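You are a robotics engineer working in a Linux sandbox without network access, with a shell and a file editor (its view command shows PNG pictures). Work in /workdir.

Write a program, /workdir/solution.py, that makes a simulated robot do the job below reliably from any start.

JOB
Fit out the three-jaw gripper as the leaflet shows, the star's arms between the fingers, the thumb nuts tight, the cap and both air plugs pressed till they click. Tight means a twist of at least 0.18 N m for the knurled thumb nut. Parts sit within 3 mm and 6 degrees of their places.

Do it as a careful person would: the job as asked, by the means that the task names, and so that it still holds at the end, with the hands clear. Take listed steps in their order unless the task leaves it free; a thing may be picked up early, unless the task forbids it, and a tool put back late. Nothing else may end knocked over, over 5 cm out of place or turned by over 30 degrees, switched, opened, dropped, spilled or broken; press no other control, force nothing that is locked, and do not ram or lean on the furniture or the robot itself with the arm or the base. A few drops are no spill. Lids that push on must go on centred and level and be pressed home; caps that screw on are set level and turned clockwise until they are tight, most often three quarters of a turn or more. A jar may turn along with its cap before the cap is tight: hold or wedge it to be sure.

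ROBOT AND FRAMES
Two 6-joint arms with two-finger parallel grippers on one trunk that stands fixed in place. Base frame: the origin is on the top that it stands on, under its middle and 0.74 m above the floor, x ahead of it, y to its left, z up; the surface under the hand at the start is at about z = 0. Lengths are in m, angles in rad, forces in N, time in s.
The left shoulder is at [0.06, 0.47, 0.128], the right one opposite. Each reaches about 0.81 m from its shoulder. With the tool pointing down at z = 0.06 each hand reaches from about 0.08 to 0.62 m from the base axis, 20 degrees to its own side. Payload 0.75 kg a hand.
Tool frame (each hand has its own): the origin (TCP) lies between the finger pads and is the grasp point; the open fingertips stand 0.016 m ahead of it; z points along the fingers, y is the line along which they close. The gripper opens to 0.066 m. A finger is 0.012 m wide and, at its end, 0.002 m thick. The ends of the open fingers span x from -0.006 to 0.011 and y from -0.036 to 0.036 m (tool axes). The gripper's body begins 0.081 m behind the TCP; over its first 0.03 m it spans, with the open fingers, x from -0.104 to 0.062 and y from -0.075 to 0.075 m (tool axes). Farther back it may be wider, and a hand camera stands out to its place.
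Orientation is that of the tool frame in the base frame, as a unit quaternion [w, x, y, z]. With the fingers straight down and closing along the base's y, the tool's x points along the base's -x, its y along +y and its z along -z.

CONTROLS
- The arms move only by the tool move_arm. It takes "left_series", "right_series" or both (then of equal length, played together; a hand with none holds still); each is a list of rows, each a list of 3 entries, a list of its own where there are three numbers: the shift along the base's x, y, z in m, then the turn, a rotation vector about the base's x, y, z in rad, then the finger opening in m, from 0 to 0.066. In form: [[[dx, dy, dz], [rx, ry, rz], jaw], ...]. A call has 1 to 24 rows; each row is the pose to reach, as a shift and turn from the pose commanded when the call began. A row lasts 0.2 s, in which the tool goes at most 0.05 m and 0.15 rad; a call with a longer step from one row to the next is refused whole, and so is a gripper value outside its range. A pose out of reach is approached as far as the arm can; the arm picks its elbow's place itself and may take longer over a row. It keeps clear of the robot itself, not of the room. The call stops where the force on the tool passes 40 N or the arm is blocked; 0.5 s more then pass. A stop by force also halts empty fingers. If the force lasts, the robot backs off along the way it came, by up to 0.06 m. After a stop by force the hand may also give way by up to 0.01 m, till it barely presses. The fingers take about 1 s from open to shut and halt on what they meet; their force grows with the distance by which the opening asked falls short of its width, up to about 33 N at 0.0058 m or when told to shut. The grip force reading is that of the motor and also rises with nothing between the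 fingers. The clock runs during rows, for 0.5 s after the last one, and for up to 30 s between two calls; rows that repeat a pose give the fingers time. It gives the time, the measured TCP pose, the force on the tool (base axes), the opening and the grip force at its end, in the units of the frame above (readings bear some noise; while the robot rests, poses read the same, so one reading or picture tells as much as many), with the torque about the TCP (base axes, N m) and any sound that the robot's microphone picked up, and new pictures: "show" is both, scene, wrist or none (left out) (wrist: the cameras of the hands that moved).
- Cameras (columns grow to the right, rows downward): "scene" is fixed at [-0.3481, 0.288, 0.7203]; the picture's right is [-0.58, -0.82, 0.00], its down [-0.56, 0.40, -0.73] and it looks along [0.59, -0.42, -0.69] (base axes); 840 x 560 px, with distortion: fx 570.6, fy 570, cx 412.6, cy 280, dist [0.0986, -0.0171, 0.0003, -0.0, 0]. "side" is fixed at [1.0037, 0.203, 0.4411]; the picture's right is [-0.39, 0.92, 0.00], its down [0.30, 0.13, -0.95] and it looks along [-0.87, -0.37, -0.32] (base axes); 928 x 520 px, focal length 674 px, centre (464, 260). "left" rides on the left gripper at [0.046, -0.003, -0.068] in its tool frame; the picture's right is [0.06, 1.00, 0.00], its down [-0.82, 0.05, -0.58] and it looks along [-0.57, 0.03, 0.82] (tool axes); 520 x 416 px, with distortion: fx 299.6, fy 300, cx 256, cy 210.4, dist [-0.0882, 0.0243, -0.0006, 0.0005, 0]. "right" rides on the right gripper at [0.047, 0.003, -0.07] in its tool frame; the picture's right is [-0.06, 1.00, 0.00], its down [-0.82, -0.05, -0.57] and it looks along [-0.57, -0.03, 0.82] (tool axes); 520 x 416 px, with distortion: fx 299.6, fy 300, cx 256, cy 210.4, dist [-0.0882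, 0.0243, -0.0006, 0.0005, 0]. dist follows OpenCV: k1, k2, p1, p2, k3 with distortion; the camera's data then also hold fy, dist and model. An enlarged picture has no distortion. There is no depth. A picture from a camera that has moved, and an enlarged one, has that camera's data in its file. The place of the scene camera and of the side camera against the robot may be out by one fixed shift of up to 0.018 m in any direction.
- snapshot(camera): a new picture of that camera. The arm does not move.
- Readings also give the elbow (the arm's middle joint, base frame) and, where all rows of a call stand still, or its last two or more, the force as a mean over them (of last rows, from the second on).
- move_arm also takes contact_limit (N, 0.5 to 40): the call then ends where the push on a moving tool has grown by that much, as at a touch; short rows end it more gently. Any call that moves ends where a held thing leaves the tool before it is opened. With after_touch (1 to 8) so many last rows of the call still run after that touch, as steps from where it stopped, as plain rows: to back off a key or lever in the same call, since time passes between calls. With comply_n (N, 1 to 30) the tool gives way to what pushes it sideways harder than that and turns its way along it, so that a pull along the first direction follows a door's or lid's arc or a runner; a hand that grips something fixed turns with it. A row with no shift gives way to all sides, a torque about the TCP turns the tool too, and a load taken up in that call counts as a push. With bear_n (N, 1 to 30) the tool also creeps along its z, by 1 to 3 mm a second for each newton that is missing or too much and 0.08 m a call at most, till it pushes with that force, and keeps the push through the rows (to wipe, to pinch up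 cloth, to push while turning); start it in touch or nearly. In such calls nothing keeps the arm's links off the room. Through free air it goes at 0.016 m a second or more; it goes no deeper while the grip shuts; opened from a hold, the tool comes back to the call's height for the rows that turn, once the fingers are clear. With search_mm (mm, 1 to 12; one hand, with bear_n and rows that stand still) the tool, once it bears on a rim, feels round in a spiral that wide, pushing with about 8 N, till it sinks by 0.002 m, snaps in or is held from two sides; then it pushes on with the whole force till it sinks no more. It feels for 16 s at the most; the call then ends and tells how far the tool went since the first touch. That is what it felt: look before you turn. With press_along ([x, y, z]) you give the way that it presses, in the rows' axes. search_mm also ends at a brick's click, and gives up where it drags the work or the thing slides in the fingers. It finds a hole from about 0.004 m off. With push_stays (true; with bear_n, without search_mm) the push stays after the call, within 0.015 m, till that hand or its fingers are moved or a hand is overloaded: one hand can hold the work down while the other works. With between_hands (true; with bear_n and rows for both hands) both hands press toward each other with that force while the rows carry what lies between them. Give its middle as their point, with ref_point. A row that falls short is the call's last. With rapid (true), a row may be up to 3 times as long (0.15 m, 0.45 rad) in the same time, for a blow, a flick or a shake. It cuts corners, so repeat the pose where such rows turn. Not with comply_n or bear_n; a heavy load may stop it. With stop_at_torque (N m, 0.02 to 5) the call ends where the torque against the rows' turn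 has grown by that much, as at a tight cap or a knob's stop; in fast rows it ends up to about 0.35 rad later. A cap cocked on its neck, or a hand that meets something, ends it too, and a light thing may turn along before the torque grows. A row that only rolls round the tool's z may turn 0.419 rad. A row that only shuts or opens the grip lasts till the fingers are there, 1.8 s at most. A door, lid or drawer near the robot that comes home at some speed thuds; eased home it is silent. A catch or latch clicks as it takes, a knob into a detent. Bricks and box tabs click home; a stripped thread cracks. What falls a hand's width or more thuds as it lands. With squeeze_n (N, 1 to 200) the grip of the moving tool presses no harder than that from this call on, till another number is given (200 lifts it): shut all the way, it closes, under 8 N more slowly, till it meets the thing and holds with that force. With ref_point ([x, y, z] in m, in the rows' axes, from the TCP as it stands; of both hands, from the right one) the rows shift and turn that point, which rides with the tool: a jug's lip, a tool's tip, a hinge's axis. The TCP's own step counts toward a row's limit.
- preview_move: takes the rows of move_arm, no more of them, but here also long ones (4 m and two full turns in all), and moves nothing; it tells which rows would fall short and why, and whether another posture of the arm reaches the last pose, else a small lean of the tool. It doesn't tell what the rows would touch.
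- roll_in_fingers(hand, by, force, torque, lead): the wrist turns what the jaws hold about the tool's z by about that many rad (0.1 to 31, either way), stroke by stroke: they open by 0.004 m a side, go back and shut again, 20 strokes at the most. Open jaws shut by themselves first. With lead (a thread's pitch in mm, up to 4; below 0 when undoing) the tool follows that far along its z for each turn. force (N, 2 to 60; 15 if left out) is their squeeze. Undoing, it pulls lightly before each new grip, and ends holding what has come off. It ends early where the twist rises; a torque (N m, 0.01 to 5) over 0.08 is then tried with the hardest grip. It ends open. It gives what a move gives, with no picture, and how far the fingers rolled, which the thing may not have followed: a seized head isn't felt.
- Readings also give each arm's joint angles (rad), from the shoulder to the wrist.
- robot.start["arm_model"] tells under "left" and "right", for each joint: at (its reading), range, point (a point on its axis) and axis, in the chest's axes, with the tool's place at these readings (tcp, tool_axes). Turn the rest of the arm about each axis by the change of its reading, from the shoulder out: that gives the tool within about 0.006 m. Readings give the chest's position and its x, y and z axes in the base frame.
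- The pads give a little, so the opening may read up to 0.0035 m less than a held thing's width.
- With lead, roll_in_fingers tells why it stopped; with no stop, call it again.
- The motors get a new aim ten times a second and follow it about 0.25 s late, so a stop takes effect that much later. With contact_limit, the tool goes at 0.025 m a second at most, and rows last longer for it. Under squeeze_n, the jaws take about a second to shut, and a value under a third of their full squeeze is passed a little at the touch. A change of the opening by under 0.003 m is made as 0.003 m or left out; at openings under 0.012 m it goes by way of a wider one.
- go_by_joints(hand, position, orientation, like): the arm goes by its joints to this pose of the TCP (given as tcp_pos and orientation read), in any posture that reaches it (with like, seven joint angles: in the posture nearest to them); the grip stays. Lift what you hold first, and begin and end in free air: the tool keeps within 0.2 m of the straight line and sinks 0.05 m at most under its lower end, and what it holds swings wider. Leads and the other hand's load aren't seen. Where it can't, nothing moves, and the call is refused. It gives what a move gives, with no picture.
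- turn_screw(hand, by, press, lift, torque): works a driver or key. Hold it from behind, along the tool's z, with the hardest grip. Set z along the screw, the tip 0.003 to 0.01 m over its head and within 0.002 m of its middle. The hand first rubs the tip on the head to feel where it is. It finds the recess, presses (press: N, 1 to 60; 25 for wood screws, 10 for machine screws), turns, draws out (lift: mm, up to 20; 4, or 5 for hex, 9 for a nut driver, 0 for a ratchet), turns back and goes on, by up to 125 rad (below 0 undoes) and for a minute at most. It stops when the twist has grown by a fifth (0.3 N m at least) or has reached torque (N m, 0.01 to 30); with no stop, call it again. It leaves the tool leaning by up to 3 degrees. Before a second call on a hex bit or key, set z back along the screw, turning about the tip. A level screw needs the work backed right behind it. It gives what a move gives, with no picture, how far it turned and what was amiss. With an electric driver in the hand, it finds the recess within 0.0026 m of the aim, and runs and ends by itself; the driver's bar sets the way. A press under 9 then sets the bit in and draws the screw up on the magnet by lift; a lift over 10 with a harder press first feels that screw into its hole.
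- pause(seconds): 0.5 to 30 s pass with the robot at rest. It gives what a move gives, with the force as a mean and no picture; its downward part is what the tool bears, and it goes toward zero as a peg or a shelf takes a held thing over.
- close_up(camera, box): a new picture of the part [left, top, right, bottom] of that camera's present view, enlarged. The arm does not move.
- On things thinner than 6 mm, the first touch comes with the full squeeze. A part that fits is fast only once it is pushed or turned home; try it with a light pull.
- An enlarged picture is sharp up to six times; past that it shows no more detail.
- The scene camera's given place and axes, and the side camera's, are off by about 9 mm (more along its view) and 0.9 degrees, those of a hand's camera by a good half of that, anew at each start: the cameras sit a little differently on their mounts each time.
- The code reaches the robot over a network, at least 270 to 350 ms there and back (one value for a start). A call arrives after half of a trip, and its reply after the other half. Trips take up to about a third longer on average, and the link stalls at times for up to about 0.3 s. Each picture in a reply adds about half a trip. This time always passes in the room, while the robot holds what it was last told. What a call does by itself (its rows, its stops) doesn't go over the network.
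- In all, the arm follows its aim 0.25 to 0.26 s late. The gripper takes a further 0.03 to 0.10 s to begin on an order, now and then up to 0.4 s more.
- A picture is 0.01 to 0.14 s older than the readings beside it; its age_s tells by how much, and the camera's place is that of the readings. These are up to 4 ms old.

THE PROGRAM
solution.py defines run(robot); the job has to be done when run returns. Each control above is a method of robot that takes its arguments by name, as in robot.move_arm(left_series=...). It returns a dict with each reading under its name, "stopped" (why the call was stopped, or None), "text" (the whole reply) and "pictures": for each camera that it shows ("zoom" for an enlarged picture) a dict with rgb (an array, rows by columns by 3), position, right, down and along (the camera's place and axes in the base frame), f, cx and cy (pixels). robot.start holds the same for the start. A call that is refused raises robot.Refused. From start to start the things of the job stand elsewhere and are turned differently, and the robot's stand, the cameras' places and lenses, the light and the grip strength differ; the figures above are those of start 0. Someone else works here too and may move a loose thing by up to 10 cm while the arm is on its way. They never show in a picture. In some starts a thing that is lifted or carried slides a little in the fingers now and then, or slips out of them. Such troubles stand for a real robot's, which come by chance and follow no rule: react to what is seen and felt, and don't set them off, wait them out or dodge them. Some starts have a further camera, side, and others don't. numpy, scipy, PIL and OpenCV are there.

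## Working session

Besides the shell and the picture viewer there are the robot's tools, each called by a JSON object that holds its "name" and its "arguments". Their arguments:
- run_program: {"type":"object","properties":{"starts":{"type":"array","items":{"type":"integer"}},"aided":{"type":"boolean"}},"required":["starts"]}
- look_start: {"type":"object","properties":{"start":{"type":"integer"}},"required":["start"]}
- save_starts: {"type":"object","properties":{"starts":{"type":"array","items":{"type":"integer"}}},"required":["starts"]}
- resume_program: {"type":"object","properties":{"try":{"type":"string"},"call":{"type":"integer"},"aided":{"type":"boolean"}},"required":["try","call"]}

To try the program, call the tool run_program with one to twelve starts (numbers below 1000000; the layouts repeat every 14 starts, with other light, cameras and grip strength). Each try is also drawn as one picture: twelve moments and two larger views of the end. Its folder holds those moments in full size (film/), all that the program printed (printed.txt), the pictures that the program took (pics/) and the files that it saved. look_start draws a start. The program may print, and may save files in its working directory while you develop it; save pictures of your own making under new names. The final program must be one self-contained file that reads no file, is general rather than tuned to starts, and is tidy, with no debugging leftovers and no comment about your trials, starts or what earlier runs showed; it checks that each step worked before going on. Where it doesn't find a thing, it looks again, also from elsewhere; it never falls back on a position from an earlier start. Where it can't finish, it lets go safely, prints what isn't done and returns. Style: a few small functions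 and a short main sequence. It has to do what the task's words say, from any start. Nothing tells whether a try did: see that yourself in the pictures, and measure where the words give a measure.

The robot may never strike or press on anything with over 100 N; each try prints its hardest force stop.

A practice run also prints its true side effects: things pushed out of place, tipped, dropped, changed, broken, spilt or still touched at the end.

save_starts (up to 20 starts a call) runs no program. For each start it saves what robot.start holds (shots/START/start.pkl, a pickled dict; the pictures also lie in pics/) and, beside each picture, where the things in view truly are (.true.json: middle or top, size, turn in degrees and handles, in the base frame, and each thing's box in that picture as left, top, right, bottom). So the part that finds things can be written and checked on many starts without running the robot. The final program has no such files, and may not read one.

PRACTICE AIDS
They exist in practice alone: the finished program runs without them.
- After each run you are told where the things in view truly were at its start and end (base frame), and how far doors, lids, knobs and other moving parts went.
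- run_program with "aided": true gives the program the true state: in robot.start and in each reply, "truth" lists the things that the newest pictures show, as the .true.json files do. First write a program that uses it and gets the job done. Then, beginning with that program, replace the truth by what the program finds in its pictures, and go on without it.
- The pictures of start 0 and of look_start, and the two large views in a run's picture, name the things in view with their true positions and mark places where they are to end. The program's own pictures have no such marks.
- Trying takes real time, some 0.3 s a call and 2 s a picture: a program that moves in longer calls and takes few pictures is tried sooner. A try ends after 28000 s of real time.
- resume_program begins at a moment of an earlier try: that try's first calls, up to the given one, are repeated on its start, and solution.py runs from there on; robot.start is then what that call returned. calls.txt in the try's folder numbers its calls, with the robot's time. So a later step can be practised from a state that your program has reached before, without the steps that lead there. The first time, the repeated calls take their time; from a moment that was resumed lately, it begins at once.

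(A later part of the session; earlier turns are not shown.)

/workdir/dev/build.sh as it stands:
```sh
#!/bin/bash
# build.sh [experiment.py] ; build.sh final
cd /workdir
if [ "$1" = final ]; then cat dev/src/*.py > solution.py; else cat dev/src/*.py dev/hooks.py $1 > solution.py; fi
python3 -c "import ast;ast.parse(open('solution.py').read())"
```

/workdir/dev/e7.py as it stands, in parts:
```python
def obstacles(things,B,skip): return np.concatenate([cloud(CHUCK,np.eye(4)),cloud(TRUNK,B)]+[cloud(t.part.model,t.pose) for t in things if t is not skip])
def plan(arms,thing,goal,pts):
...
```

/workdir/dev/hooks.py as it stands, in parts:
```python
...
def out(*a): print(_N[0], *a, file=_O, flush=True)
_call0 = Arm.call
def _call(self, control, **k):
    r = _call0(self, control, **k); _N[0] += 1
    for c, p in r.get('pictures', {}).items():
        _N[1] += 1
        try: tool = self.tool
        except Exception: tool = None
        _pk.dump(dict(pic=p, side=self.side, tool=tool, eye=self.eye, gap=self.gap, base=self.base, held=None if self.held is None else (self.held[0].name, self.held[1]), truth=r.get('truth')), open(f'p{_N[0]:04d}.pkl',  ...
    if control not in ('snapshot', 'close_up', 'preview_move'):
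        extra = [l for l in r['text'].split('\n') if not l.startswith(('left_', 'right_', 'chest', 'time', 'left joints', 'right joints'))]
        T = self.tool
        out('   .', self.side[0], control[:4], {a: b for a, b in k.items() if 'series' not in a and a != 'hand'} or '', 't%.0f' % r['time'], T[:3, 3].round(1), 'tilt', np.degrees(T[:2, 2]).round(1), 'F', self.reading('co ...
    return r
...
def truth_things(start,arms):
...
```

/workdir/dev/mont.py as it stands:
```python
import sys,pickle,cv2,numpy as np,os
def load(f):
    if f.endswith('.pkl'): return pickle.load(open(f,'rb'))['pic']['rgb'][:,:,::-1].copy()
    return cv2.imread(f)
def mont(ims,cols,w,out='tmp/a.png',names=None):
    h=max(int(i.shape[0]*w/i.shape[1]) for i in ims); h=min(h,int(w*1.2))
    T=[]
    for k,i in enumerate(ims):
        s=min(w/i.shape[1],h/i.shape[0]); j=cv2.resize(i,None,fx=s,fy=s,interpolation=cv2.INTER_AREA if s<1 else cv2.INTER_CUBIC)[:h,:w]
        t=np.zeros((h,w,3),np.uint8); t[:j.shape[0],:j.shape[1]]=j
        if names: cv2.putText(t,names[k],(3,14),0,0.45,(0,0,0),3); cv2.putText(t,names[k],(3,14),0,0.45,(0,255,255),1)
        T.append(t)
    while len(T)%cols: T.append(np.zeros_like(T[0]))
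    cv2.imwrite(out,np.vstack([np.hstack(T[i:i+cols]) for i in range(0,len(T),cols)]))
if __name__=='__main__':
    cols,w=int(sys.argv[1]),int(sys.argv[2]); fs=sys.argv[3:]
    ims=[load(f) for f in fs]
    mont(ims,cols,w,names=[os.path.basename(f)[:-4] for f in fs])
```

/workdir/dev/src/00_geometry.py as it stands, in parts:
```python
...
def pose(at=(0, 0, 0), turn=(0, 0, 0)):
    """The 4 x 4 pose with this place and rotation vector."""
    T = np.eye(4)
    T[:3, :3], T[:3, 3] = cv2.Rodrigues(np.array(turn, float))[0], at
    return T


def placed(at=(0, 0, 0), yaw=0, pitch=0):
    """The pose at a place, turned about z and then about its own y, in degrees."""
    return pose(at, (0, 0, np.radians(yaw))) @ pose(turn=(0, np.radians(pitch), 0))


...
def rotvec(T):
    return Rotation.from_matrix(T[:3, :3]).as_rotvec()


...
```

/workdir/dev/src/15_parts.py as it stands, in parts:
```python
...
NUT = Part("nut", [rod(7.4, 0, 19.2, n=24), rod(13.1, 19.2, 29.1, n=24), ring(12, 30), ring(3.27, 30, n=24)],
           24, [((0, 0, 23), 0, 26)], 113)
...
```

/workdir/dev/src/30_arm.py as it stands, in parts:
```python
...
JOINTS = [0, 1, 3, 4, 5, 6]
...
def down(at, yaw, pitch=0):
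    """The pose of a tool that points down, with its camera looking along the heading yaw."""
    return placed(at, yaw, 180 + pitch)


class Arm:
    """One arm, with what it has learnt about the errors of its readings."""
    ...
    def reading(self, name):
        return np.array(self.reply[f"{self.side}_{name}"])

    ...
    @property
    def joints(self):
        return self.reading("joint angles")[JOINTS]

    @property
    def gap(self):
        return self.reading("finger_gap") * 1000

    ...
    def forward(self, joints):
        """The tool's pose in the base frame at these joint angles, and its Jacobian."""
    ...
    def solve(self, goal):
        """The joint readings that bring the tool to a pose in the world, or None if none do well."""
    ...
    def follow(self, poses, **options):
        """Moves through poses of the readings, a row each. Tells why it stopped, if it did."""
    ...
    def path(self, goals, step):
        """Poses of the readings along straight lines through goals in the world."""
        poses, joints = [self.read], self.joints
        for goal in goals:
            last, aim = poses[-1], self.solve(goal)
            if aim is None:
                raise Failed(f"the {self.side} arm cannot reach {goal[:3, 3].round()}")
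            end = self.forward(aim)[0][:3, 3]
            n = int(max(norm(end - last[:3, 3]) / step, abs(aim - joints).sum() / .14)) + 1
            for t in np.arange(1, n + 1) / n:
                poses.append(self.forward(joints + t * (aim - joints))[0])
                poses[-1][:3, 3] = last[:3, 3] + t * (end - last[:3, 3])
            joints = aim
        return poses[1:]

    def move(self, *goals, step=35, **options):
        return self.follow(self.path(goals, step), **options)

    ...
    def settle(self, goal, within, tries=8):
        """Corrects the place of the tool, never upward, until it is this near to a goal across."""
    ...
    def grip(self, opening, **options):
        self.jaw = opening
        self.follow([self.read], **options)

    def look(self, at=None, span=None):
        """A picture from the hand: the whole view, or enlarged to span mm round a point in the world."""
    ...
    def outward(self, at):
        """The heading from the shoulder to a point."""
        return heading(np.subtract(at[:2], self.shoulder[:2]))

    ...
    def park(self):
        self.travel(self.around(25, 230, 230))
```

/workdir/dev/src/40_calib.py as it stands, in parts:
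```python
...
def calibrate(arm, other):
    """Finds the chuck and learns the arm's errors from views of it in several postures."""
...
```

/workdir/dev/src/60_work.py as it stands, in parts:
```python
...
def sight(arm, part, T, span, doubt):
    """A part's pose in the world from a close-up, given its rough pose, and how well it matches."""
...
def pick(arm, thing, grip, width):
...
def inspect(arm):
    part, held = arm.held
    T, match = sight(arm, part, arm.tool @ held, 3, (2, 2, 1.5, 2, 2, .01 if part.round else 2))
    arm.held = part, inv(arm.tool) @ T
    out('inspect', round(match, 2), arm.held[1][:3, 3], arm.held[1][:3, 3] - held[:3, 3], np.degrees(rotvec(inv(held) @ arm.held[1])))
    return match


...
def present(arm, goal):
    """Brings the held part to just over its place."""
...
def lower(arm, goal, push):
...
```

```bash
cd /workdir; cat > dev/show.sh <<'EOF'
#!/bin/bash
# compact log: merges 'at' lines into preceding move
awk '/^[0-9]+ at /{sub(/^[0-9]+ at/,"");printf " @%s",$0;next}{printf "\n%s",$0}END{print ""}' $1 | sed -E 's/ +/ /g; s/\[ /[/g; s/ \]/]/g; s/ tilt / /; s/ move / /' | cut -c1-${2:-190}
EOF
chmod +x dev/show.sh; dev/show.sh runs/012_start5/out.txt | awk 'NR<45 || NR>150' | grep -v "^left\|^right\|^chest"; python3 dev/mont.py 6 330 runs/012_start5/p0*.pkl
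```

```text
0 PLAN finger right 22.34254203569094
1 . r t341 [54. -207.2 201.4] [-17.9 9.] F [-5. -6. -2.1] gap 38.1 g0 
2 . r t344 [44.7 -131.8 64.1] [-26. 9.5] F [0.7 0.3 3.2] gap 38.1 g0 
3 sight finger 0.79 [9.57 -119.34 1.24] [5.59 -4.11 1.14] [0.1 -0.08 -0.24]
4 . r t348 [36.8 -128.9 37.5] [-26.2 10.] F [0.7 0.4 3.5] gap 38.1 g0 
5 . r t349 [28.3 -127.4 22.7] [-27.1 10.3] F [1.8 0.5 3.6] gap 38.1 g0 
6 . r t350 [25.4 -124.8 18.5] [-26.9 10.3] F [1. 0.8 3.1] gap 38.1 g0 
7 . r t351 [25.2 -125. 18.1] [-26.8 10.3] F [0.7 0.5 2.8] gap 38.1 g0 
8 . r t352 [24.9 -125.4 17.4] [-26.9 10.4] F [1.5 1.5 3.] gap 38.1 g0 
9 . r t354 [25.4 -125.8 17.2] [-26.9 10.4] F [0.6 0.6 2.3] gap 38.1 g0 
10 . r t355 [25.6 -126.2 17.3] [-27. 10.3] F [0.9 1.6 5.5] gap 21.6 g33 
11 . r t357 [23. -131.9 34.3] [-27.7 8.5] F [-0.9 -0.2 -7.3] gap 21.6 g33 
12 inspect 0.77 [7.3 -0.79 23.2] [0.36 -1.44 0.55] [0.24 -0.2 0.28]
13 . r t363 [-27.4 -23.3 198.1] [-28.3 3.7] F [-5.3 -12. -5.2] gap 21.6 g33 
14 . r t365 [-45.5 8.1 171.3] [-28.8 1.4] F [3.3 9.5 2.6] gap 21.6 g33 
15 . r t367 [-50.4 0.6 138.5] [-29. -1.] F [8.2 17.3 1.] gap 21.6 g33 
16 inspect 0.75 [7.28 -0.9 23.26] [-0.02 -0.11 0.06] [0.27 -0.16 -0.05]
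17 trim 0.83 [-0.29 0.3 0.47] [-0. 0.01 -0.02]
18 . r t369 [-50.6 0.3 135.2] [-28.6 0.2] F [5.8 17.1 0.] gap 21.6 g33 @ [0.44 -0.53 28.71] [0.4 -0. 0.1] tq [-0.18 0.11 0.08]
19 . r t370 [-51. 0.8 134.5] [-28.6 0.3] F [4.9 16.3 0.1] gap 21.6 g33 @ [0.12 0.11 27.93] [0.2 -0. 0.1] tq [-0.17 0.14 0.09]
20 . r t372 [-51.7 -0.3 131.1] [-28.5 0.7] F [6.7 16.3 -0.4] gap 21.6 g33 @ [-0.62 -0.83 24.49] [-0. 0.1 -0.2] tq [-0.18 0.12 0.07]
21 . r t373 [-51.7 -0.2 131.1] [-28.5 0.8] F [5.6 15.5 -0.6] gap 21.6 g33 @ [-0.64 -0.72 24.49] [-0.2 0.1 -0.1] tq [-0.16 0.06 0.11]
22 . r t374 [-51.5 -0.1 132.2] [-28.5 0.6] F [0.3 -1.1 -4.5] gap 21.6 g33 @ [-0.42 -0.77 25.6] [-0.1 0.1 0.1] tq [0.18 -0.04 -0.08]
23 . r t375 [-51.6 -0.3 134.] [-28.4 0.7] F [-0.1 0.4 -4.1] gap 21.6 g33 @ [-0.47 -0.94 27.36] [-0.3 0.2 0.2] tq [0.13 0.05 -0.04]
24 . r t376 [-51.6 -0.2 134.2] [-28.4 0.7] F [1.5 5.3 -1.4] gap 21.6 g33 @ [-0.48 -0.84 27.56] [-0.3 0.2 0.2] tq [-0.13 0.09 0.06]
25 . r t377 [-51.7 -0.2 134.4] [-28.4 0.7] F [0.9 -0.3 -1.8] gap 21.6 g33 @ [-0.59 -0.84 27.76] [-0.3 0.2 0.2] tq [-0.16 0. 0.06]
26 . r t378 [-51.3 1. 134.2] [-28.3 1.] F [1.9 6.6 0.1] gap 21.6 g33 @ [-0.12 0.49 27.53] [-0.6 0.3 0.2] tq [-0.19 0.07 0.12]
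27 . r t380 [-51.4 0.7 134.5] [-28.3 1.] F [-4.5 -10.8 -5.4] gap 21.6 g33 @ [-0.23 0.19 27.83] [-0.6 0.3 0.2] tq [0.16 -0.1 -0.1]
28 . r t381 [-51.3 0.9 135.4] [-28.3 1.] F [-2.6 -4.8 -1.5] gap 21.6 g33 @ [-0.11 0.38 28.73] [-0.6 0.3 0.3] tq [-0.07 -0.06 0.08]
29 . r t382 [-51.2 1.1 135.6] [-28.5 1.1] F [-0.2 0.5 0.] gap 21.6 g34 @ [-0.05 0.64 29.05] [-0.7 0.1 0.1] tq [-0.1 0.01 0.1]
30 . r t383 [-51.2 0.8 133.1] [-28.6 1.1] F [0.6 4.6 2.6] gap 21.6 g33 @ [-0.09 0.3 26.59] [-0.5 -0. -0.1] tq [-0.2 0.04 0.1]
31 . r t384 [-51.4 0.3 133.] [-28.5 0.9] F [-2.4 -7.5 -1.6] gap 21.6 g33 @ [-0.25 -0.26 26.46] [-0.3 0.1 -0.1] tq [0.11 0. -0.04]
32 . r t385 [-51.3 0.5 130.4] [-28.6 0.7] F [-5.5 -12.7 -3.5] gap 21.6 g33 @ [-0.27 -0.05 23.89] [-0. -0.1 -0.2] tq [0.16 0.01 -0.07]
33 . r t386 [-51.4 0.7 129.9] [-28.6 0.7] F [-0.4 -2.7 1.1] gap 21.6 g33 @ [-0.3 0.14 23.38] [-0. -0.1 -0.2] tq [-0.11 0.13 0.12]
34 . r t388 [-50.9 0.9 129.5] [-28.6 0.8] F [0.8 1.3 1.5] gap 21.6 g33 @ [0.12 0.39 23.] [-0.1 -0.1 -0.2] tq [-0.13 0.16 0.1]
35 . r t389 [-51.3 0.8 126.5] [-28.6 0.8] F [1.1 1.9 2.3] gap 21.6 g33 @ [-0.27 0.22 19.98] [-0.1 -0.1 -0.2] tq [-0.15 0.16 0.08]
36 . r t390 [-50.9 0.8 125.5] [-28.6 0.9] F [0.6 0.8 2.6] gap 21.6 g33 @ [0.19 0.22 19.] [-0.3 -0.1 -0.1] tq [-0.18 0.16 0.12]
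37 . r t391 [-50.6 -0.2 120.2] [-28.5 0.2] F [-3.9 -13.4 -3.5] gap 21.6 g33 @ [0.55 -0.98 13.68] [0.4 0.1 0.] tq [0.17 0.02 -0.07]
38 . r t392 [-50.5 0.8 118.8] [-28.4 0.3] F [0. 0.6 1.5] gap 21.6 g33 @ [0.59 0.06 12.19] [0.3 0.2 0.] tq [-0.17 -0.02 0.06]
39 . r t393 [-50.6 0.7 117.3] [-28.4 0.4] F [1. 2.3 1.7] gap 21.6 g33 @ [0.58 -0.03 10.69] [0.2 0.2 -0.] tq [-0.21 0.08 0.08]
40 . r t394 [-51. 0.5 114.1] [-28.5 0.3] F [1.3 1.4 1.1] gap 21.6 g33 @ [0.15 -0.24 7.51] [0.3 0.1 0.1] tq [-0.15 0.09 0.06]
41 . r t395 [-51. 0.2 110.5] [-28.5 0.4] F [0.9 4.2 1.3] gap 21.6 g33 @ [0.13 -0.45 3.92] [0.2 0.1 -0.1] tq [-0.16 0.02 0.12]
42 . r t396 [-51.1 0.6 109.3] [-28.5 0.7] F [1.4 3.6 1.9] gap 21.6 g32 @ [0.04 0.04 2.71] [0. 0.1 -0.2] tq [-0.18 0.03 0.12]
151 . l t562 [-71.3 0.7 144.6] [2.9 -2.] F [1.1 -13.5 5.9] gap 24.3 g33 stops so far: 3, the hardest at 40 N @ [-0.1 -0.64 5.99] [-0.3 -0.2 -0.1] tq [0.41 -0.07 0.01]
152 . l t563 [-71.2 0.8 144.5] [2.9 -2.2] F [1. -12.9 7.1] gap 24.3 g33 stops so far: 3, the hardest at 40 N @ [-0.06 -0.71 5.92] [-0.5 -0.4 -0.] tq [0.46 -0.02 0.03]
153 . l t564 [-71.2 0.8 144.5] [2.9 -2.3] F [0. -9.4 3.1] gap 24.3 g33 stops so far: 3, the hardest at 40 N @ [-0.07 -0.78 5.94] [-0.6 -0.4 -0.1] tq [0.17 -0.15 0.06]
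154 . l t565 [-71.2 0.8 144.5] [2.9 -2.3] F [1.1 -7. 1.4] gap 24.3 g33 stops so far: 3, the hardest at 40 N @ [-0.07 -0.78 5.94] [-0.6 -0.4 -0.1] tq [-0.06 -0.17 -0.04]
155 . l t566 [-71.2 0.8 144.5] [2.9 -2.3] F [1.2 -10.8 6.7] gap 24.3 g32 stops so far: 3, the hardest at 40 N @ [-0.07 -0.78 5.94] [-0.6 -0.4 -0.] tq [0.26 -0.07 -0.07]
156 . l t567 [-71.2 0.8 144.5] [2.9 -2.3] F [-0.2 -3.5 3.2] gap 24.3 g33 stops so far: 3, the hardest at 40 N @ [-0.07 -0.78 5.94] [-0.6 -0.4 -0.] tq [-0.28 -0.1 -0.09]
157 . l t568 [-71.2 0.8 144.5] [2.9 -2.3] F [-0.1 -7.4 8.4] gap 24.3 g33 stops so far: 3, the hardest at 40 N @ [-0.07 -0.78 5.94] [-0.6 -0.4 0.1] tq [0.02 0.02 -0.05]
158 . l t570 [-71.2 0.8 144.6] [2.9 -2.3] F [-0.3 -0.3 4.] gap 24.3 g33 stops so far: 3, the hardest at 40 N @ [-0.07 -0.78 6.04] [-0.6 -0.4 -0.] tq [-0.5 0. -0.03]
159 . l t571 [-71.3 0.8 144.5] [2.9 -2.3] F [0. -6.3 11.2] gap 24.3 g33 stops so far: 3, the hardest at 40 N @ [-0.17 -0.78 5.94] [-0.6 -0.4 -0.] tq [-0.18 0.06 -0.02]
160 CHECKPOINT nut
161 . l roll {'by': 12, 'torque': 0.25, 'lead': 1.0} t637 [-70.8 -1.7 144.] [3. -0.6] F [0.5 -0.7 0.3] gap 65.3 g0 stops so far: 3, the hardest at 40 N | fingers rolled: 6.824 | strokes: 4
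161 time: 637.2
stops so far: 3, the hardest at 40 N
fingers rolled: 6.824
strokes: 4
163 . l roll {'by': 12, 'torque': 0.25, 'lead': 1.0} t699 [-80.1 -2.6 129.8] [2.4 -0.6] F [-4.8 -7.4 1.1] gap 64.8 g0 stops so far: 3, the hardest at 40 N | fingers rolled: 5.288 | strokes: 
163 time: 699.4
stops so far: 3, the hardest at 40 N
fingers rolled: 5.288
strokes: 3
165 . l roll {'by': 12, 'torque': 0.25, 'lead': 1.0} t780 [-77.2 -1.1 132.4] [2.9 -0.7] F [-4.7 -0.7 1.7] gap 65.1 g0 stops so far: 3, the hardest at 40 N | fingers rolled: 5.061 | strokes: 
165 time: 780.3
stops so far: 3, the hardest at 40 N
fingers rolled: 5.061
strokes: 5
167 . l t782 [-72.3 -0.7 132.7] [3.7 -0.7] F [-0.5 3.2 -1.1] gap 34.0 g0 stops so far: 3, the hardest at 40 N
168 . l t785 [-70.7 -1.9 175.9] [3.5 0.7] F [-0.8 3.5 -5.7] gap 34.0 g0 stops so far: 3, the hardest at 40 N
170 . l t790 [2.9 134.2 211.2] [3.8 2.5] F [2.8 -8.7 2.] gap 34.0 g0 stops so far: 3, the hardest at 40 N
171 . l t795 [71. 314.4 235.] [-2. 3.1] F [6.4 -4. 2.7] gap 34.0 g0 stops so far: 3, the hardest at 40 N
172 . l t797 [77.6 333.5 236.7] [-2.4 2.1] F [6.5 -3.7 2.6] gap 34.0 g0 stops so far: 3, the hardest at 40 N
```

View /workdir/tmp/a.png

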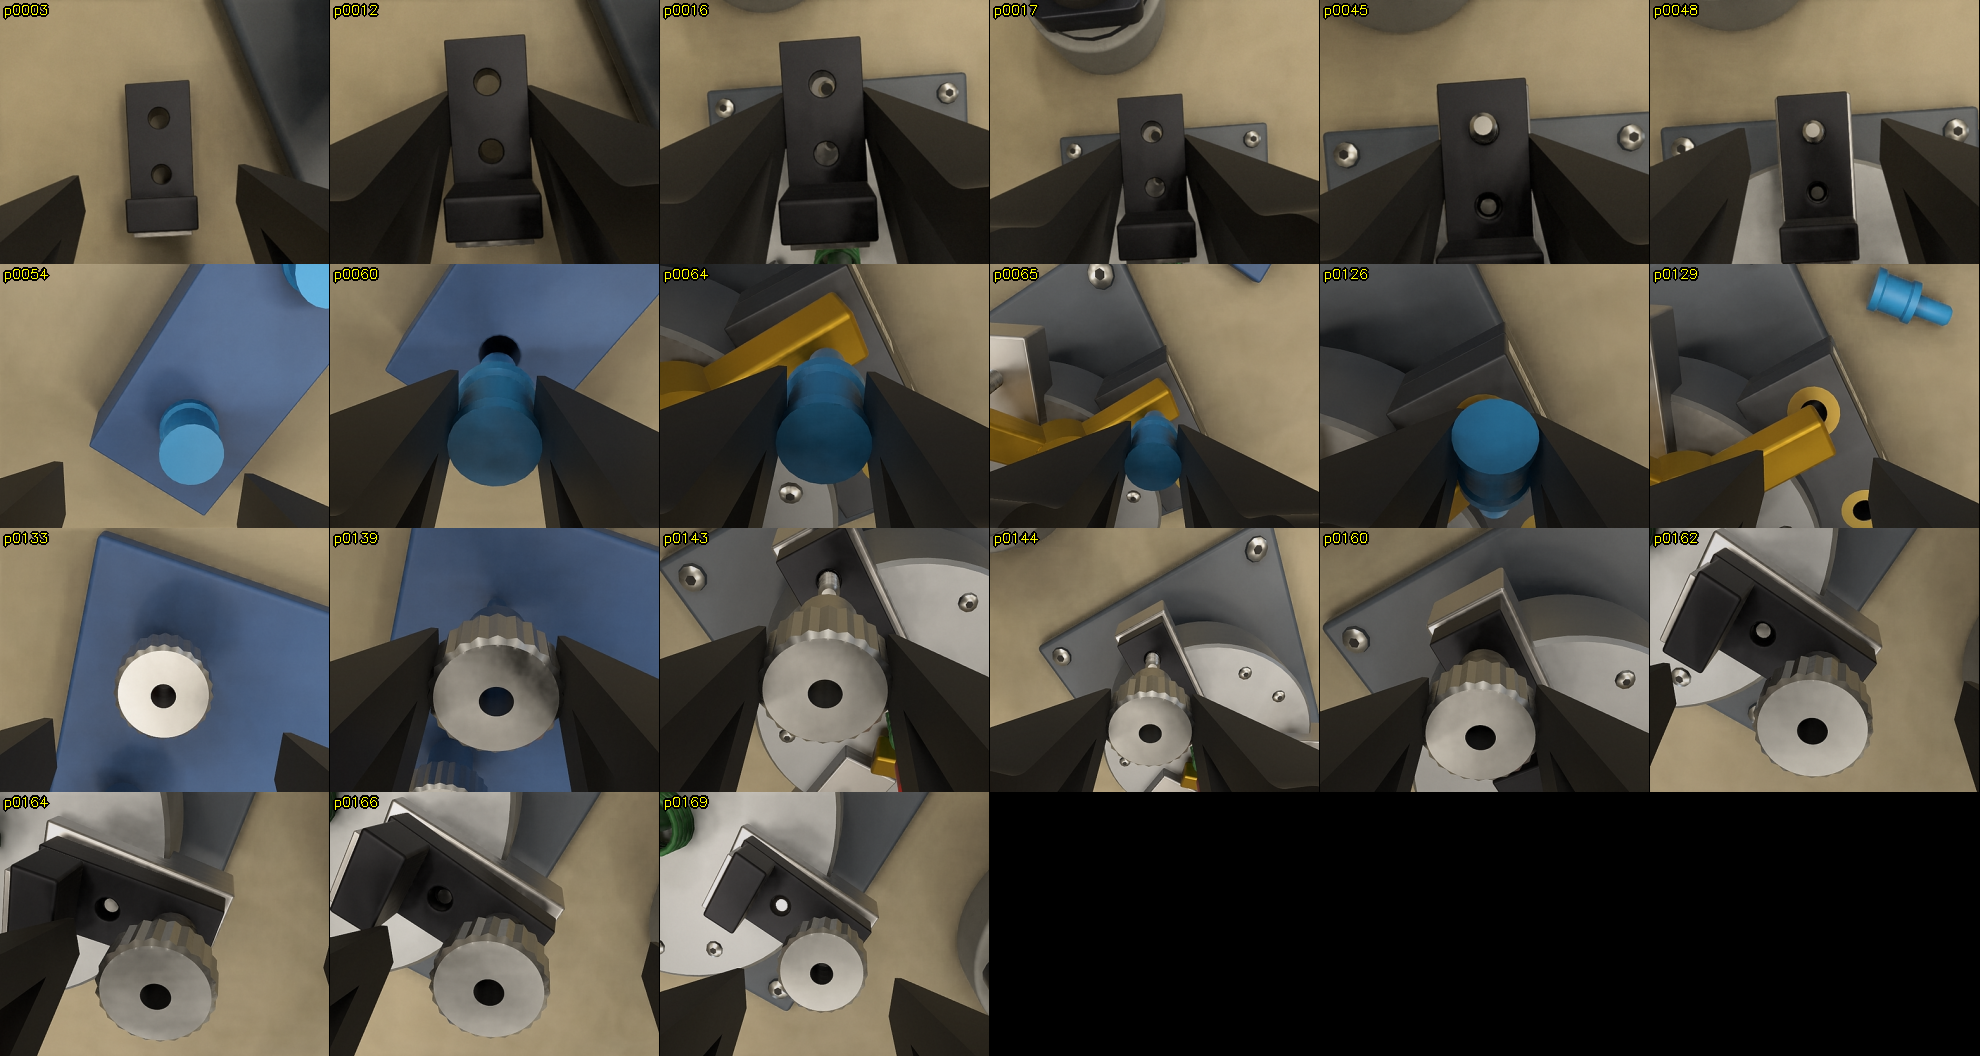

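```bash
cd /workdir
python3 - <<'EOF'
p='/workdir/dev/src/30_arm.py'; s=open(p).read()
s=s.replace("""        poses, joints = [self.read], self.joints
        for goal in goals:""","""        joints = self.joints
        poses, rounding = [self.read], inv(self.forward(joints)[0]) @ self.read
        for goal in goals:""")
s=s.replace("""        poses, rounding = [self.read], inv(self.forward(joints)[0]) @ self.read
""","""        poses = [self.read]
""")
s=s.replace("""    def joints(self):
        return self.reading("joint angles")[JOINTS]
""","""    def joints(self):
        \"\"\"The joint readings, made finer by the reading of the tool's pose.\"\"\"
        joints, read = self.reading("joint angles")[JOINTS], self.read
        T, J = self.forward(joints)
        return joints + np.linalg.solve(J, np.r_[read[:3, 3] - T[:3, 3], rotvec(read @ inv(T))])
""")
open(p,'w').write(s)
p='/workdir/dev/hooks.py'; s=open(p).read()
s=s.replace("""    r = _call0(self, control, **k); _N[0] += 1
""","""    r = _call0(self, control, **k); _N[0] += 1
    _pk.dump((_N[0], self.side, control, k, {a: b for a, b in r.items() if a not in ('pictures', 'truth')}), _R); _R.flush()
""").replace("_call0 = Arm.call","_R = open('raw.pkl', 'wb'); _call0 = Arm.call").replace("'right joints'))]","'right joints', 'stops so far', 'stopped'))]")
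s+='''import os as _os
START=int(_os.getcwd().split('start')[-1])
'''
open(p,'w').write(s)
s=open('/workdir/dev/e7.py').read()
s=s[:s.index('def run')]+'''
def roll(arm,angle,step=.14,**o):
    n=int(abs(angle)/step)+1
    return arm.follow([arm.read@pose(turn=(0,0,angle*k/n)) for k in range(1,n+1)],**o)
def run(robot):
    L, R = arms = Arm(robot, 'left'), Arm(robot, 'right')
    R.park()
    for arm, other in ((L, None), (R, L)):
        calibrate(arm, other); arm.park()
    things,B=truth_things(START%14,arms)
    for name,goal,push in (('plug',pose((76,20,58.8)),22),('finger',placed(yaw=180)@pose((69,0,90)),7),('nut',pose((-69,0,102)),5)):
      for thing in [t for t in things if t.part.name==name]:
        c,arm,grip,w,thing.pose,goal=plan(arms,thing,goal,obstacles(things,B,thing))
        out('PLAN',name,arm.side,c)
        pick(arm,thing,grip,w)
        if arm.gap>5: inspect(arm); present(arm,goal)
        if arm.gap<5: out('LOST'); arm.jaw=66; arm.held=None; arm.park(); continue
        lower(arm,goal,push); arm.look(goal[:3,3],90)
        if name=='nut':
            o=arm.outward(goal[:3,3]); s=np.sign(arm.pivots[1,1]); mid=-s*140
            for k in range(22):
                arm.grip(35); T=down((-69,0,140),mid+60)
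                arm.move(T); arm.settle(T,.8,4)
                if k%4==0: arm.look(goal[:3,3]+(0,0,20),70); N,m=sight(arm,NUT,pose((-69,0,105)),4,(2,2,3,1,1,.01)); out('NUT',m,N[:3,3])
                arm.grip(0); st=roll(arm,2.1,stop_at_torque=.2); out('STROKE',k,st,arm.reading('wrist_torque'),np.degrees(arm.joints[5]))
                if st: break
            for k in range(14):
                st=roll(arm,.05 if k<8 else .12); out('TIGHT',k,st,arm.reading('wrist_torque'),np.degrees(arm.joints[5]))
            arm.grip(35); N,m=sight(arm,NUT,pose((-69,0,103)),4,(2,2,3,1,1,.01)); out('NUT',m,N[:3,3])
        arm.grip(w+8); arm.held=None; thing.pose=goal; arm.move(pose((0,0,55))@arm.tool,step=8); arm.look(goal[:3,3],110); arm.park()
        break
'''
open('/workdir/dev/e7.py','w').write(s)
EOF
dev/build.sh dev/e7.py
```

```text
(no output)
```

{"name": "run_program", "arguments": {"starts": [5,6,12]}}

```text
start 5: the program ran to its end; ended at 618 s after 326 calls; force stops 0; side effects: none; picture: runs/013_start5/film.png
truly, at the start (base frame, m): green spring middle [0.016, 0.219, 0.009], turned 91.0 degrees; pusher star middle [0.1, -0.196, 0.006], turned 135.0 degrees; gripper finger middle [0.208, -0.084, 0.015], turned 159.0 degrees; gripper finger middle [0.288, -0.175, 0.015], turned 152.0 degrees; gripper finger middle [0.257, -0.293, 0.015], turned -74.0 degrees; red cap middle [0.353, 0.181, 0.019], turned -147.0 degrees; knurled thumb nut middle [0.335, 0.104, 0.027], turned -147.0 degrees; knurled thumb nut middle [0.306, 0.15, 0.027], turned -147.0 degrees; knurled thumb nut middle [0.276, 0.196, 0.027], turned -147.0 degrees; blue air plug middle [0.132, 0.28, 0.027], turned 145.0 degrees; blue air plug middle [0.161, 0.32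, 0.027], turned 145.0 degrees; parts board middle [0.329, 0.165, 0.01], turned 123.0 degrees; plug holder middle [0.146, 0.3, 0.013], turned 55.0 degrees
truly, at the end (base frame, m): green spring middle [0.016, 0.219, 0.009], turned 91.0 degrees; pusher star middle [0.1, -0.196, 0.006], turned 135.0 degrees; gripper finger middle [0.129, 0.04, 0.106], turned 180.0 degrees; gripper finger middle [0.288, -0.175, 0.015], turned 152.0 degrees; gripper finger middle [0.257, -0.293, 0.015], turned -74.0 degrees; red cap middle [0.352, 0.181, 0.019], turned -147.0 degrees; knurled thumb nut middle [0.334, 0.105, 0.027], turned -147.0 degrees; knurled thumb nut middle [0.305, 0.151, 0.027], turned -147.0 degrees; knurled thumb nut middle [0.116, 0.04, 0.118], turned -166.0 degrees; blue air plug middle [0.261, 0.06, 0.076], turned 119.0 degrees; blue air plug middle [0.161, 0.324, 0.027], turned 142.0 degrees; plug holder middle [0.145, 0.304, 0.013], turned 52.0 degrees; parts board middle [0.328, 0.166, 0.01], turned 123.0 degrees

start 6: the program ran to its end; ended at 312 s after 180 calls; force stops 0; side effects: none; picture: runs/013_start6/film.png
truly, at the start (base frame, m): green spring middle [0.054, 0.13, 0.009], turned 72.0 degrees; pusher star middle [-0.001, -0.152, 0.006], turned 92.0 degrees; gripper finger middle [0.206, -0.155, 0.015], turned -179.0 degrees; gripper finger middle [0.237, -0.209, 0.015], turned -162.0 degrees; gripper finger middle [0.22, -0.312, 0.015], turned 162.0 degrees; red cap middle [0.325, 0.132, 0.019], turned -156.0 degrees; knurled thumb nut middle [0.287, 0.034, 0.027], turned -47.0 degrees; knurled thumb nut middle [0.274, 0.109, 0.027], turned -156.0 degrees; knurled thumb nut middle [0.251, 0.159, 0.027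], turned -156.0 degrees; blue air plug middle [0.144, 0.238, 0.027], turned 173.0 degrees; blue air plug middle [0.151, 0.288, 0.027], turned 173.0 degrees; parts board middle [0.299, 0.121, 0.01], turned 114.0 degrees; plug holder middle [0.147, 0.263, 0.013], turned 83.0 degrees
truly, at the end (base frame, m): green spring middle [0.054, 0.13, 0.009], turned 72.0 degrees; pusher star middle [-0.001, -0.152, 0.006], turned 92.0 degrees; gripper finger middle [0.08, -0.01, 0.106], turned -179.0 degrees; gripper finger middle [0.237, -0.209, 0.015], turned -162.0 degrees; gripper finger middle [0.22, -0.312, 0.015], turned 162.0 degrees; red cap middle [0.323, 0.137, 0.019], turned -157.0 degrees; knurled thumb nut middle [0.283, 0.04, 0.027], turned -48.0 degrees; knurled thumb nut middle [0.271, 0.115, 0.027], turned -157.0 degrees; knurled thumb nut middle [0.171, -0.252, 0.015], turned -135.0 degrees; blue air plug middle [0.211, 0.01, 0.077], turned 138.0 degrees; blue air plug middle [0.151, 0.29, 0.027], turned 173.0 degrees; plug holder middle [0.148, 0.266, 0.013], turned 83.0 degrees; parts board middle [0.297, 0.126, 0.01], turned 113.0 degrees

start 12: the program ran to its end; ended at 533 s after 322 calls; force stops 0; side effects: none; picture: runs/013_start12/film.png
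truly, at the start (base frame, m): green spring middle [0.268, 0.126, 0.009], turned 30.0 degrees; pusher star middle [0.078, -0.2, 0.006], turned 5.0 degrees; gripper finger middle [0.254, -0.154, 0.015], turned -150.0 degrees; gripper finger middle [0.1, -0.094, 0.015], turned 167.0 degrees; gripper finger middle [0.171, -0.261, 0.015], turned -68.0 degrees; red cap middle [0.326, 0.275, 0.019], turned -169.0 degrees; knurled thumb nut middle [0.281, 0.21, 0.027], turned -169.0 degrees; knurled thumb nut middle [0.271, 0.264, 0.027], turned -169.0 degrees; knurled thumb nut middle [0.27, 0.329, 0.027], turned -5.0 degrees; blue air plug middle [0.167, 0.218, 0.027], turned 169.0 degrees; blue air plug middle [0.177, 0.267, 0.027], turned 169.0 degrees; parts board middle [0.298, 0.269, 0.01], turned 101.0 degrees; plug holder middle [0.172, 0.242, 0.013], turned 79.0 degrees
truly, at the end (base frame, m): green spring middle [0.268, 0.126, 0.009], turned 30.0 degrees; pusher star middle [0.078, -0.2, 0.006], turned 5.0 degrees; gripper finger middle [0.254, -0.154, 0.015], turned -150.0 degrees; gripper finger middle [0.079, 0.04, 0.106], turned 179.0 degrees; gripper finger middle [0.171, -0.261, 0.015], turned -68.0 degrees; red cap middle [0.326, 0.275, 0.019], turned -169.0 degrees; knurled thumb nut middle [0.281, 0.21, 0.027], turned -169.0 degrees; knurled thumb nut middle [0.271, 0.264, 0.027], turned -169.0 degrees; knurled thumb nut middle [0.066, 0.04, 0.12], turned 4.0 degrees; blue air plug middle [0.211, 0.06, 0.076], turned 121.0 degrees; blue air plug middle [0.177, 0.27, 0.027], turned 168.0 degrees; parts board middle [0.298, 0.269, 0.01], turned 101.0 degrees; plug holder middle [0.171, 0.246, 0.013], turned 78.0 degrees
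```

```bash
cd /workdir; for s in 5 6 12; do echo == $s; dev/show.sh runs/013_start$s/out.txt 260 | grep -E "PLAN|inspect|trim|heard|stopped|LOST|NUT|STROKE|TIGHT" | sed -E 's/stopped in row/SIR/; s/the commanded pose.*one//' | cut -c1-200 | awk '/STROKE|TIGHT/{printf "%s; ",substr($0,index($0,$2)+5);next}{print}' ; done; python3 dev/mont.py 7 280 $(ls runs/013_start6/p0*.pkl | tail -n +13)
```

```text
== 5
33 PLAN plug left 5.194248052903868
42 inspect 0.52 [-1.47 -0.01 36.94] [-0.64 -0.44 1.14] [-0.01 0.27 0.]
46 inspect 0.51 [-1.51 -0. 36.99] [-0.04 0.01 0.05] [0.02 0.02 0.]
47 trim 0.53 [-1.83 -1.48 0.46] [0.14 -0.2 0.]
76 . l t155 [78.8 20. 90.5] [0.3 -0.4] F [-2.6 2.6 18.8] gap 23.5 g1 heard: snap
80 PLAN finger right 19.68066535442287
89 inspect 0.75 [5.96 -0.91 23.88] [-0.34 -0.87 1.12] [0.11 -0.09 0.44]
93 inspect 0.74 [5.95 -1. 23.94] [-0.01 -0.09 0.05] [0.25 -0.16 -0.04]
94 trim 0.7 [-0.47 -0.31 0.29] [-0. 0. 0.01]
133 PLAN nut left 2.921608772522017
149 inspect 0.65 [-0.02 0.34 31.89] [-1.31 -0.89 1.13] [1.04 0.56 0.]
153 inspect 0.64 [-0.21 0.38 32.1] [-0.19 0.04 0.21] [0.08 -0.05 0.]
154 trim 0.56 [-0.19 -1.44 1.38] [0.14 0.05 0.06]
175 NUT 0.7597040540749845 [-70.11 -0.67 108.63]
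E 0 None [-0.24 0. 0.04] -117.58703910711259; E 1 None [-0.49 -0.19 0.08] -117.77523236630415; E 2 None [-0.31 0.03 0.08] -118.18293369794236; E 3 None [-0.36 -0.06 0.09] -117.89372743092798; 202 NUT 0.6428909240130256 [-69.94 -1.46 106.23]
E 4 None [-0.41 -0.08 0.05] -118.09186326962256; E 5 None [-0.52 0.01 0.07] -118.24213675518004; E 6 None [-0.38 -0.12 0.03] -118.2397587433755; E 7 None [-0.47 -0.08 0.03] -118.25881330611512; 228 NUT 0.6893798377535629 [-69.79 -1.1 104.97]
E 8 None [-0.52 -0.1 0.09] -118.15977475768868; E 9 None [-0.44 -0.14 0.08] -118.18079148697582; E 10 None [-0.55 -0.04 0.1] -117.90312676801874; E 11 None [-0.46 0.02 0.08] -118.21321046053747; 257 NUT 0.6348752671509126 [-69.81 -1.52 103.58]
E 12 None [-0.64 0.05 0.1] -118.2347956529876; E 13 None [-0.47 -0.06 0.07] -118.5534285571948; E 14 None [-0.42 0.07 0.07] -118.21338936781045; E 15 None [-0.51 0.05 0.05] -118.68933521141027; 287 NUT 0.6244880502194428 [-70. -1.35 102.13]
E 16 None [-0.42 -0.08 0.07] -118.0458877134716; E 17 None [-0.46 -0.08 0.04] -118.38232904682984; 305 . l {'stop_at_torque': 0.2} t587 [-69.9 0.5 138.9] [-1.1 -0.3] F [0.4 2.7 -0.8] gap 24.3 g33 SIR 5 (left hand): the torque grew by the amount asked;  
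E 18 SIR 5 (left hand): the torque grew by the amount asked;  [-0.29 -0.04 -0.22] -29.11057084960233;  0 None [0.28 -0.17 0.26] -29.777554022499647;  1 None [0.22 -0.19 0.35] -32.71809029557798;  2 None [0.09 -0.18 0.36] -35.47376920963141;  3 None [-0.05 -0.24 0.45] -38.17023858206044;  4 None [-0.19 -0.23 0.45] -40.7108456443065;  5 None [-0.16 -0.19 0.4] -43.88806174909573;  6 None [-0.2 -0.16 0.36] -47.099944089976454;  7 None [-0.1 -0.11 0.38] -49.44705820127408;  8 None [-0.08 -0.23 0.14] -57.550902533894345;  9 None [-0.13 -0.17 0.26] -63.94834999544209;  10 None [0.1 -0.02 0.19] -71.11172932275062;  11 None [0.25 -0.23 -0.04] -78.9734873303324;  12 None [0.3 -0.21 0.05] -85.87312481646734;  13 None [0.34 0.14 0.17] -92.1984511558778; 321 NUT 0.6967908665154361 [-70.69 0.27 102.25]
== 6
36 PLAN plug left 4.994766619223276
47 inspect 0.51 [1.24 0.97 34.63] [-0.65 0.9 0.79] [-0.26 -0.06 -0.]
51 inspect 0.47 [1.23 1.01 34.64] [-0.02 0.04 0.02] [0.11 0.04 0.]
52 trim 0.6 [1.14 -2.55 0.89] [-0.1 0.01 -0.04]
83 PLAN finger right 8.955837401362196
92 inspect 0.65 [11.45 -0.64 19.22] [-0.25 -0.34 0.89] [-0.03 0.34 0.17]
96 inspect 0.63 [11.29 -0.67 19.48] [-0.16 -0.03 0.26] [0.01 0.41 0.07]
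97 trim 0.34 [-0.17 -0.38 0.19] [-0.12 -0. -0.01]
125 PLAN nut left 3.275910909968821
134 inspect 0.68 [-1.55 0.79 33.7] [-0.51 1.15 1.62] [-0.77 0.31 -0.]
138 inspect 0.66 [-1.59 0.77 33.74] [-0.04 -0.02 0.04] [-0.01 -0.01 -0.]
139 trim 0.54 [1.41 -1.6 1.19] [0.15 0.02 0.07]
156 NUT 0.14524058447818294 [-72.37 4.17 102.77]
158 . l {'stop_at_torque': 0.2} t279 [-65.6 2.4 141.1] [-2.2 1.9] F [-1. 0.2 0.3] gap 0.0 g25 SIR 15 (left hand): the torque grew by the amount asked;  
E 0 SIR 15 (left hand): the torque grew by the amount asked;  [0. -0.05 -0.01] -87.79231806947864;  0 None [0.06 0. 0.01] -89.88951199139103;  1 None [-0.16 -0.02 0.05] -92.64361183570898;  2 None [-0.18 -0.03 0.] -95.44370965631467;  3 None [0.04 0. 0.] -98.40750222157423;  4 None [0.02 -0.05 0.04] -101.29874520643835;  5 None [0.19 -0.06 -0.04] -104.30797812397206;  6 None [0.05 0.02 0.04] -106.98128422321997;  7 None [0. -0.01 0.04] -110.28025212556403;  8 None [-0.04 0. 0.01] -116.7877306063827;  9 None [-0.18 -0.06 0.02] -124.08644288759619;  10 None [0.15 0.01 -0.01] -130.8322648303894;  11 None [-0.12 -0.06 0.01] -137.78664333011093;  12 None [0.19 0.02 -0.02] -144.98824001757214;  13 None [-0.18 0. 0.03] -151.71490544723832; 174 NUT 0.07667380140685293 [-72.98 0.78 103.09]
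== 12
33 PLAN plug left 4.988774960746738
41 inspect 0.48 [-0.73 1.21 36.54] [-0.1 1.09 1.44] [-0. -0.47 0.]
45 inspect 0.44 [-0.86 1.32 36.71] [-0.13 0.11 0.17] [0.16 0.03 -0.]
46 trim 0.59 [2.11 -2.6 0.88] [0.1 -0.04 0.09]
73 . l t148 [75.4 20.9 94.6] [0.1 0.4] F [-5.7 16. 26.6] gap 14.2 g33 heard: snap @ [0.19 -0.21 -0.89] [0.3 -0.1 -0.1] tq [0. 0. -0.02]
79 PLAN finger right 10.309638685958905
88 inspect 0.76 [11.62 -0.97 19.06] [-0.01 -1.82 1.21] [0.33 -0.32 0.66]
92 inspect 0.75 [11.74 -0.88 22.84] [0.12 0.09 3.78] [-0.05 0.23 -0.47]
93 trim 0.54 [-0.04 0.48 0.07] [-0.02 -0.1 0.05]
126 PLAN nut left 3.0035601387339996
134 inspect 0.62 [-0.15 0.93 32.56] [0.18 0.52 0.85] [-0.25 -0.03 -0.]
138 inspect 0.62 [-0.15 0.93 32.73] [0. 0. 0.17] [-0.02 0.25 0.]
139 trim 0.47 [1.68 -0.81 0.45] [0.24 -0.04 0.01]
160 NUT 0.6792156798580149 [-69.16 0.94 108.3]
E 0 None [-0.38 -0.26 0.02] -51.20201006042671; E 1 None [-0.48 -0.18 0.04] -50.52464031867234; E 2 None [-0.49 -0.14 0.08] -54.40179894137786; E 3 None [-0.57 -0.15 0.04] -55.763199157446664; 187 NUT 0.6536924987484936 [-69.14 0.51 107.3]
E 4 None [-0.26 -0.1 0.05] -52.329432209976645; E 5 None [-0.32 -0.06 0.03] -52.435589018144235; E 6 None [-0.45 -0.22 0.03] -54.50307143568662; E 7 None [-0.45 -0.2 0.05] -54.27494565302765; 215 NUT 0.6651472212068681 [-69.11 0.19 108.29]
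E 8 None [-0.43 -0.15 0.07] -53.48856150259637; E 9 None [-0.51 -0.16 0.03] -53.87932379086651; E 10 None [-0.56 -0.06 0.06] -53.77036769667749; E 11 None [-0.43 -0.16 0.03] -54.3635400603042; 241 NUT 0.5376113743734726 [-69.87 0.14 105.95]
E 12 None [-0.49 -0.15 0.05] -55.332962931505705; E 13 None [-0.58 -0.14 0.05] -53.8609379398853; E 14 None [-0.62 -0.19 0.07] -54.901470132030965; E 15 None [-0.51 -0.31 0.03] -51.506895528275194; 268 NUT 0.5986379238558236 [-69.43 0.65 105.18]
E 16 None [-0.46 -0.19 0.03] -52.799937375900015; E 17 None [-0.56 -0.15 0.02] -54.799935686092475; E 18 None [-0.58 -0.14 0.04] -56.29673296266461; E 19 None [-0.51 -0.26 0.03] -51.41670495910082; 294 NUT 0.5849072728795235 [-69.03 0.64 104.34]
E 20 None [-0.4 -0.28 0.03] -50.40627922007196; E 21 None [-0.5 -0.28 -0.02] -50.4728471671435;  0 None [-0.57 -0.16 -0.01] -50.47284728886832;  1 None [-0.53 -0.13 -0.02] -50.459539063791496;  2 None [-0.55 -0.17 0.03] -50.459851485658696;  3 None [-0.49 -0.17 -0.05] -50.57593486439683;  4 None [-0.57 -0.18 0.03] -50.575939207909485;  5 None [-0.58 -0.2 0.] -50.57564933963517;  6 None [-0.5 -0.17 -0.01] -50.57564933963517;  7 None [-0.49 -0.12 -0.05] -50.50161907679211;  8 None [-0.46 -0.16 0.01] -50.50160688745071;  9 None [-0.48 -0.18 0.01] -50.50160688745071;  10 None [-0.49 -0.14 0.02] -50.50160258656977;  11 None [-0.41 -0.17 0.] -50.53028424421094;  12 None [-0.46 -0.19 0.01] -50.53028424421094;  13 None [-0.38 -0.15 0.] -50.53028424421094; 317 NUT 0.5068854141498171 [-69.28 -0.4 104.06]
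```

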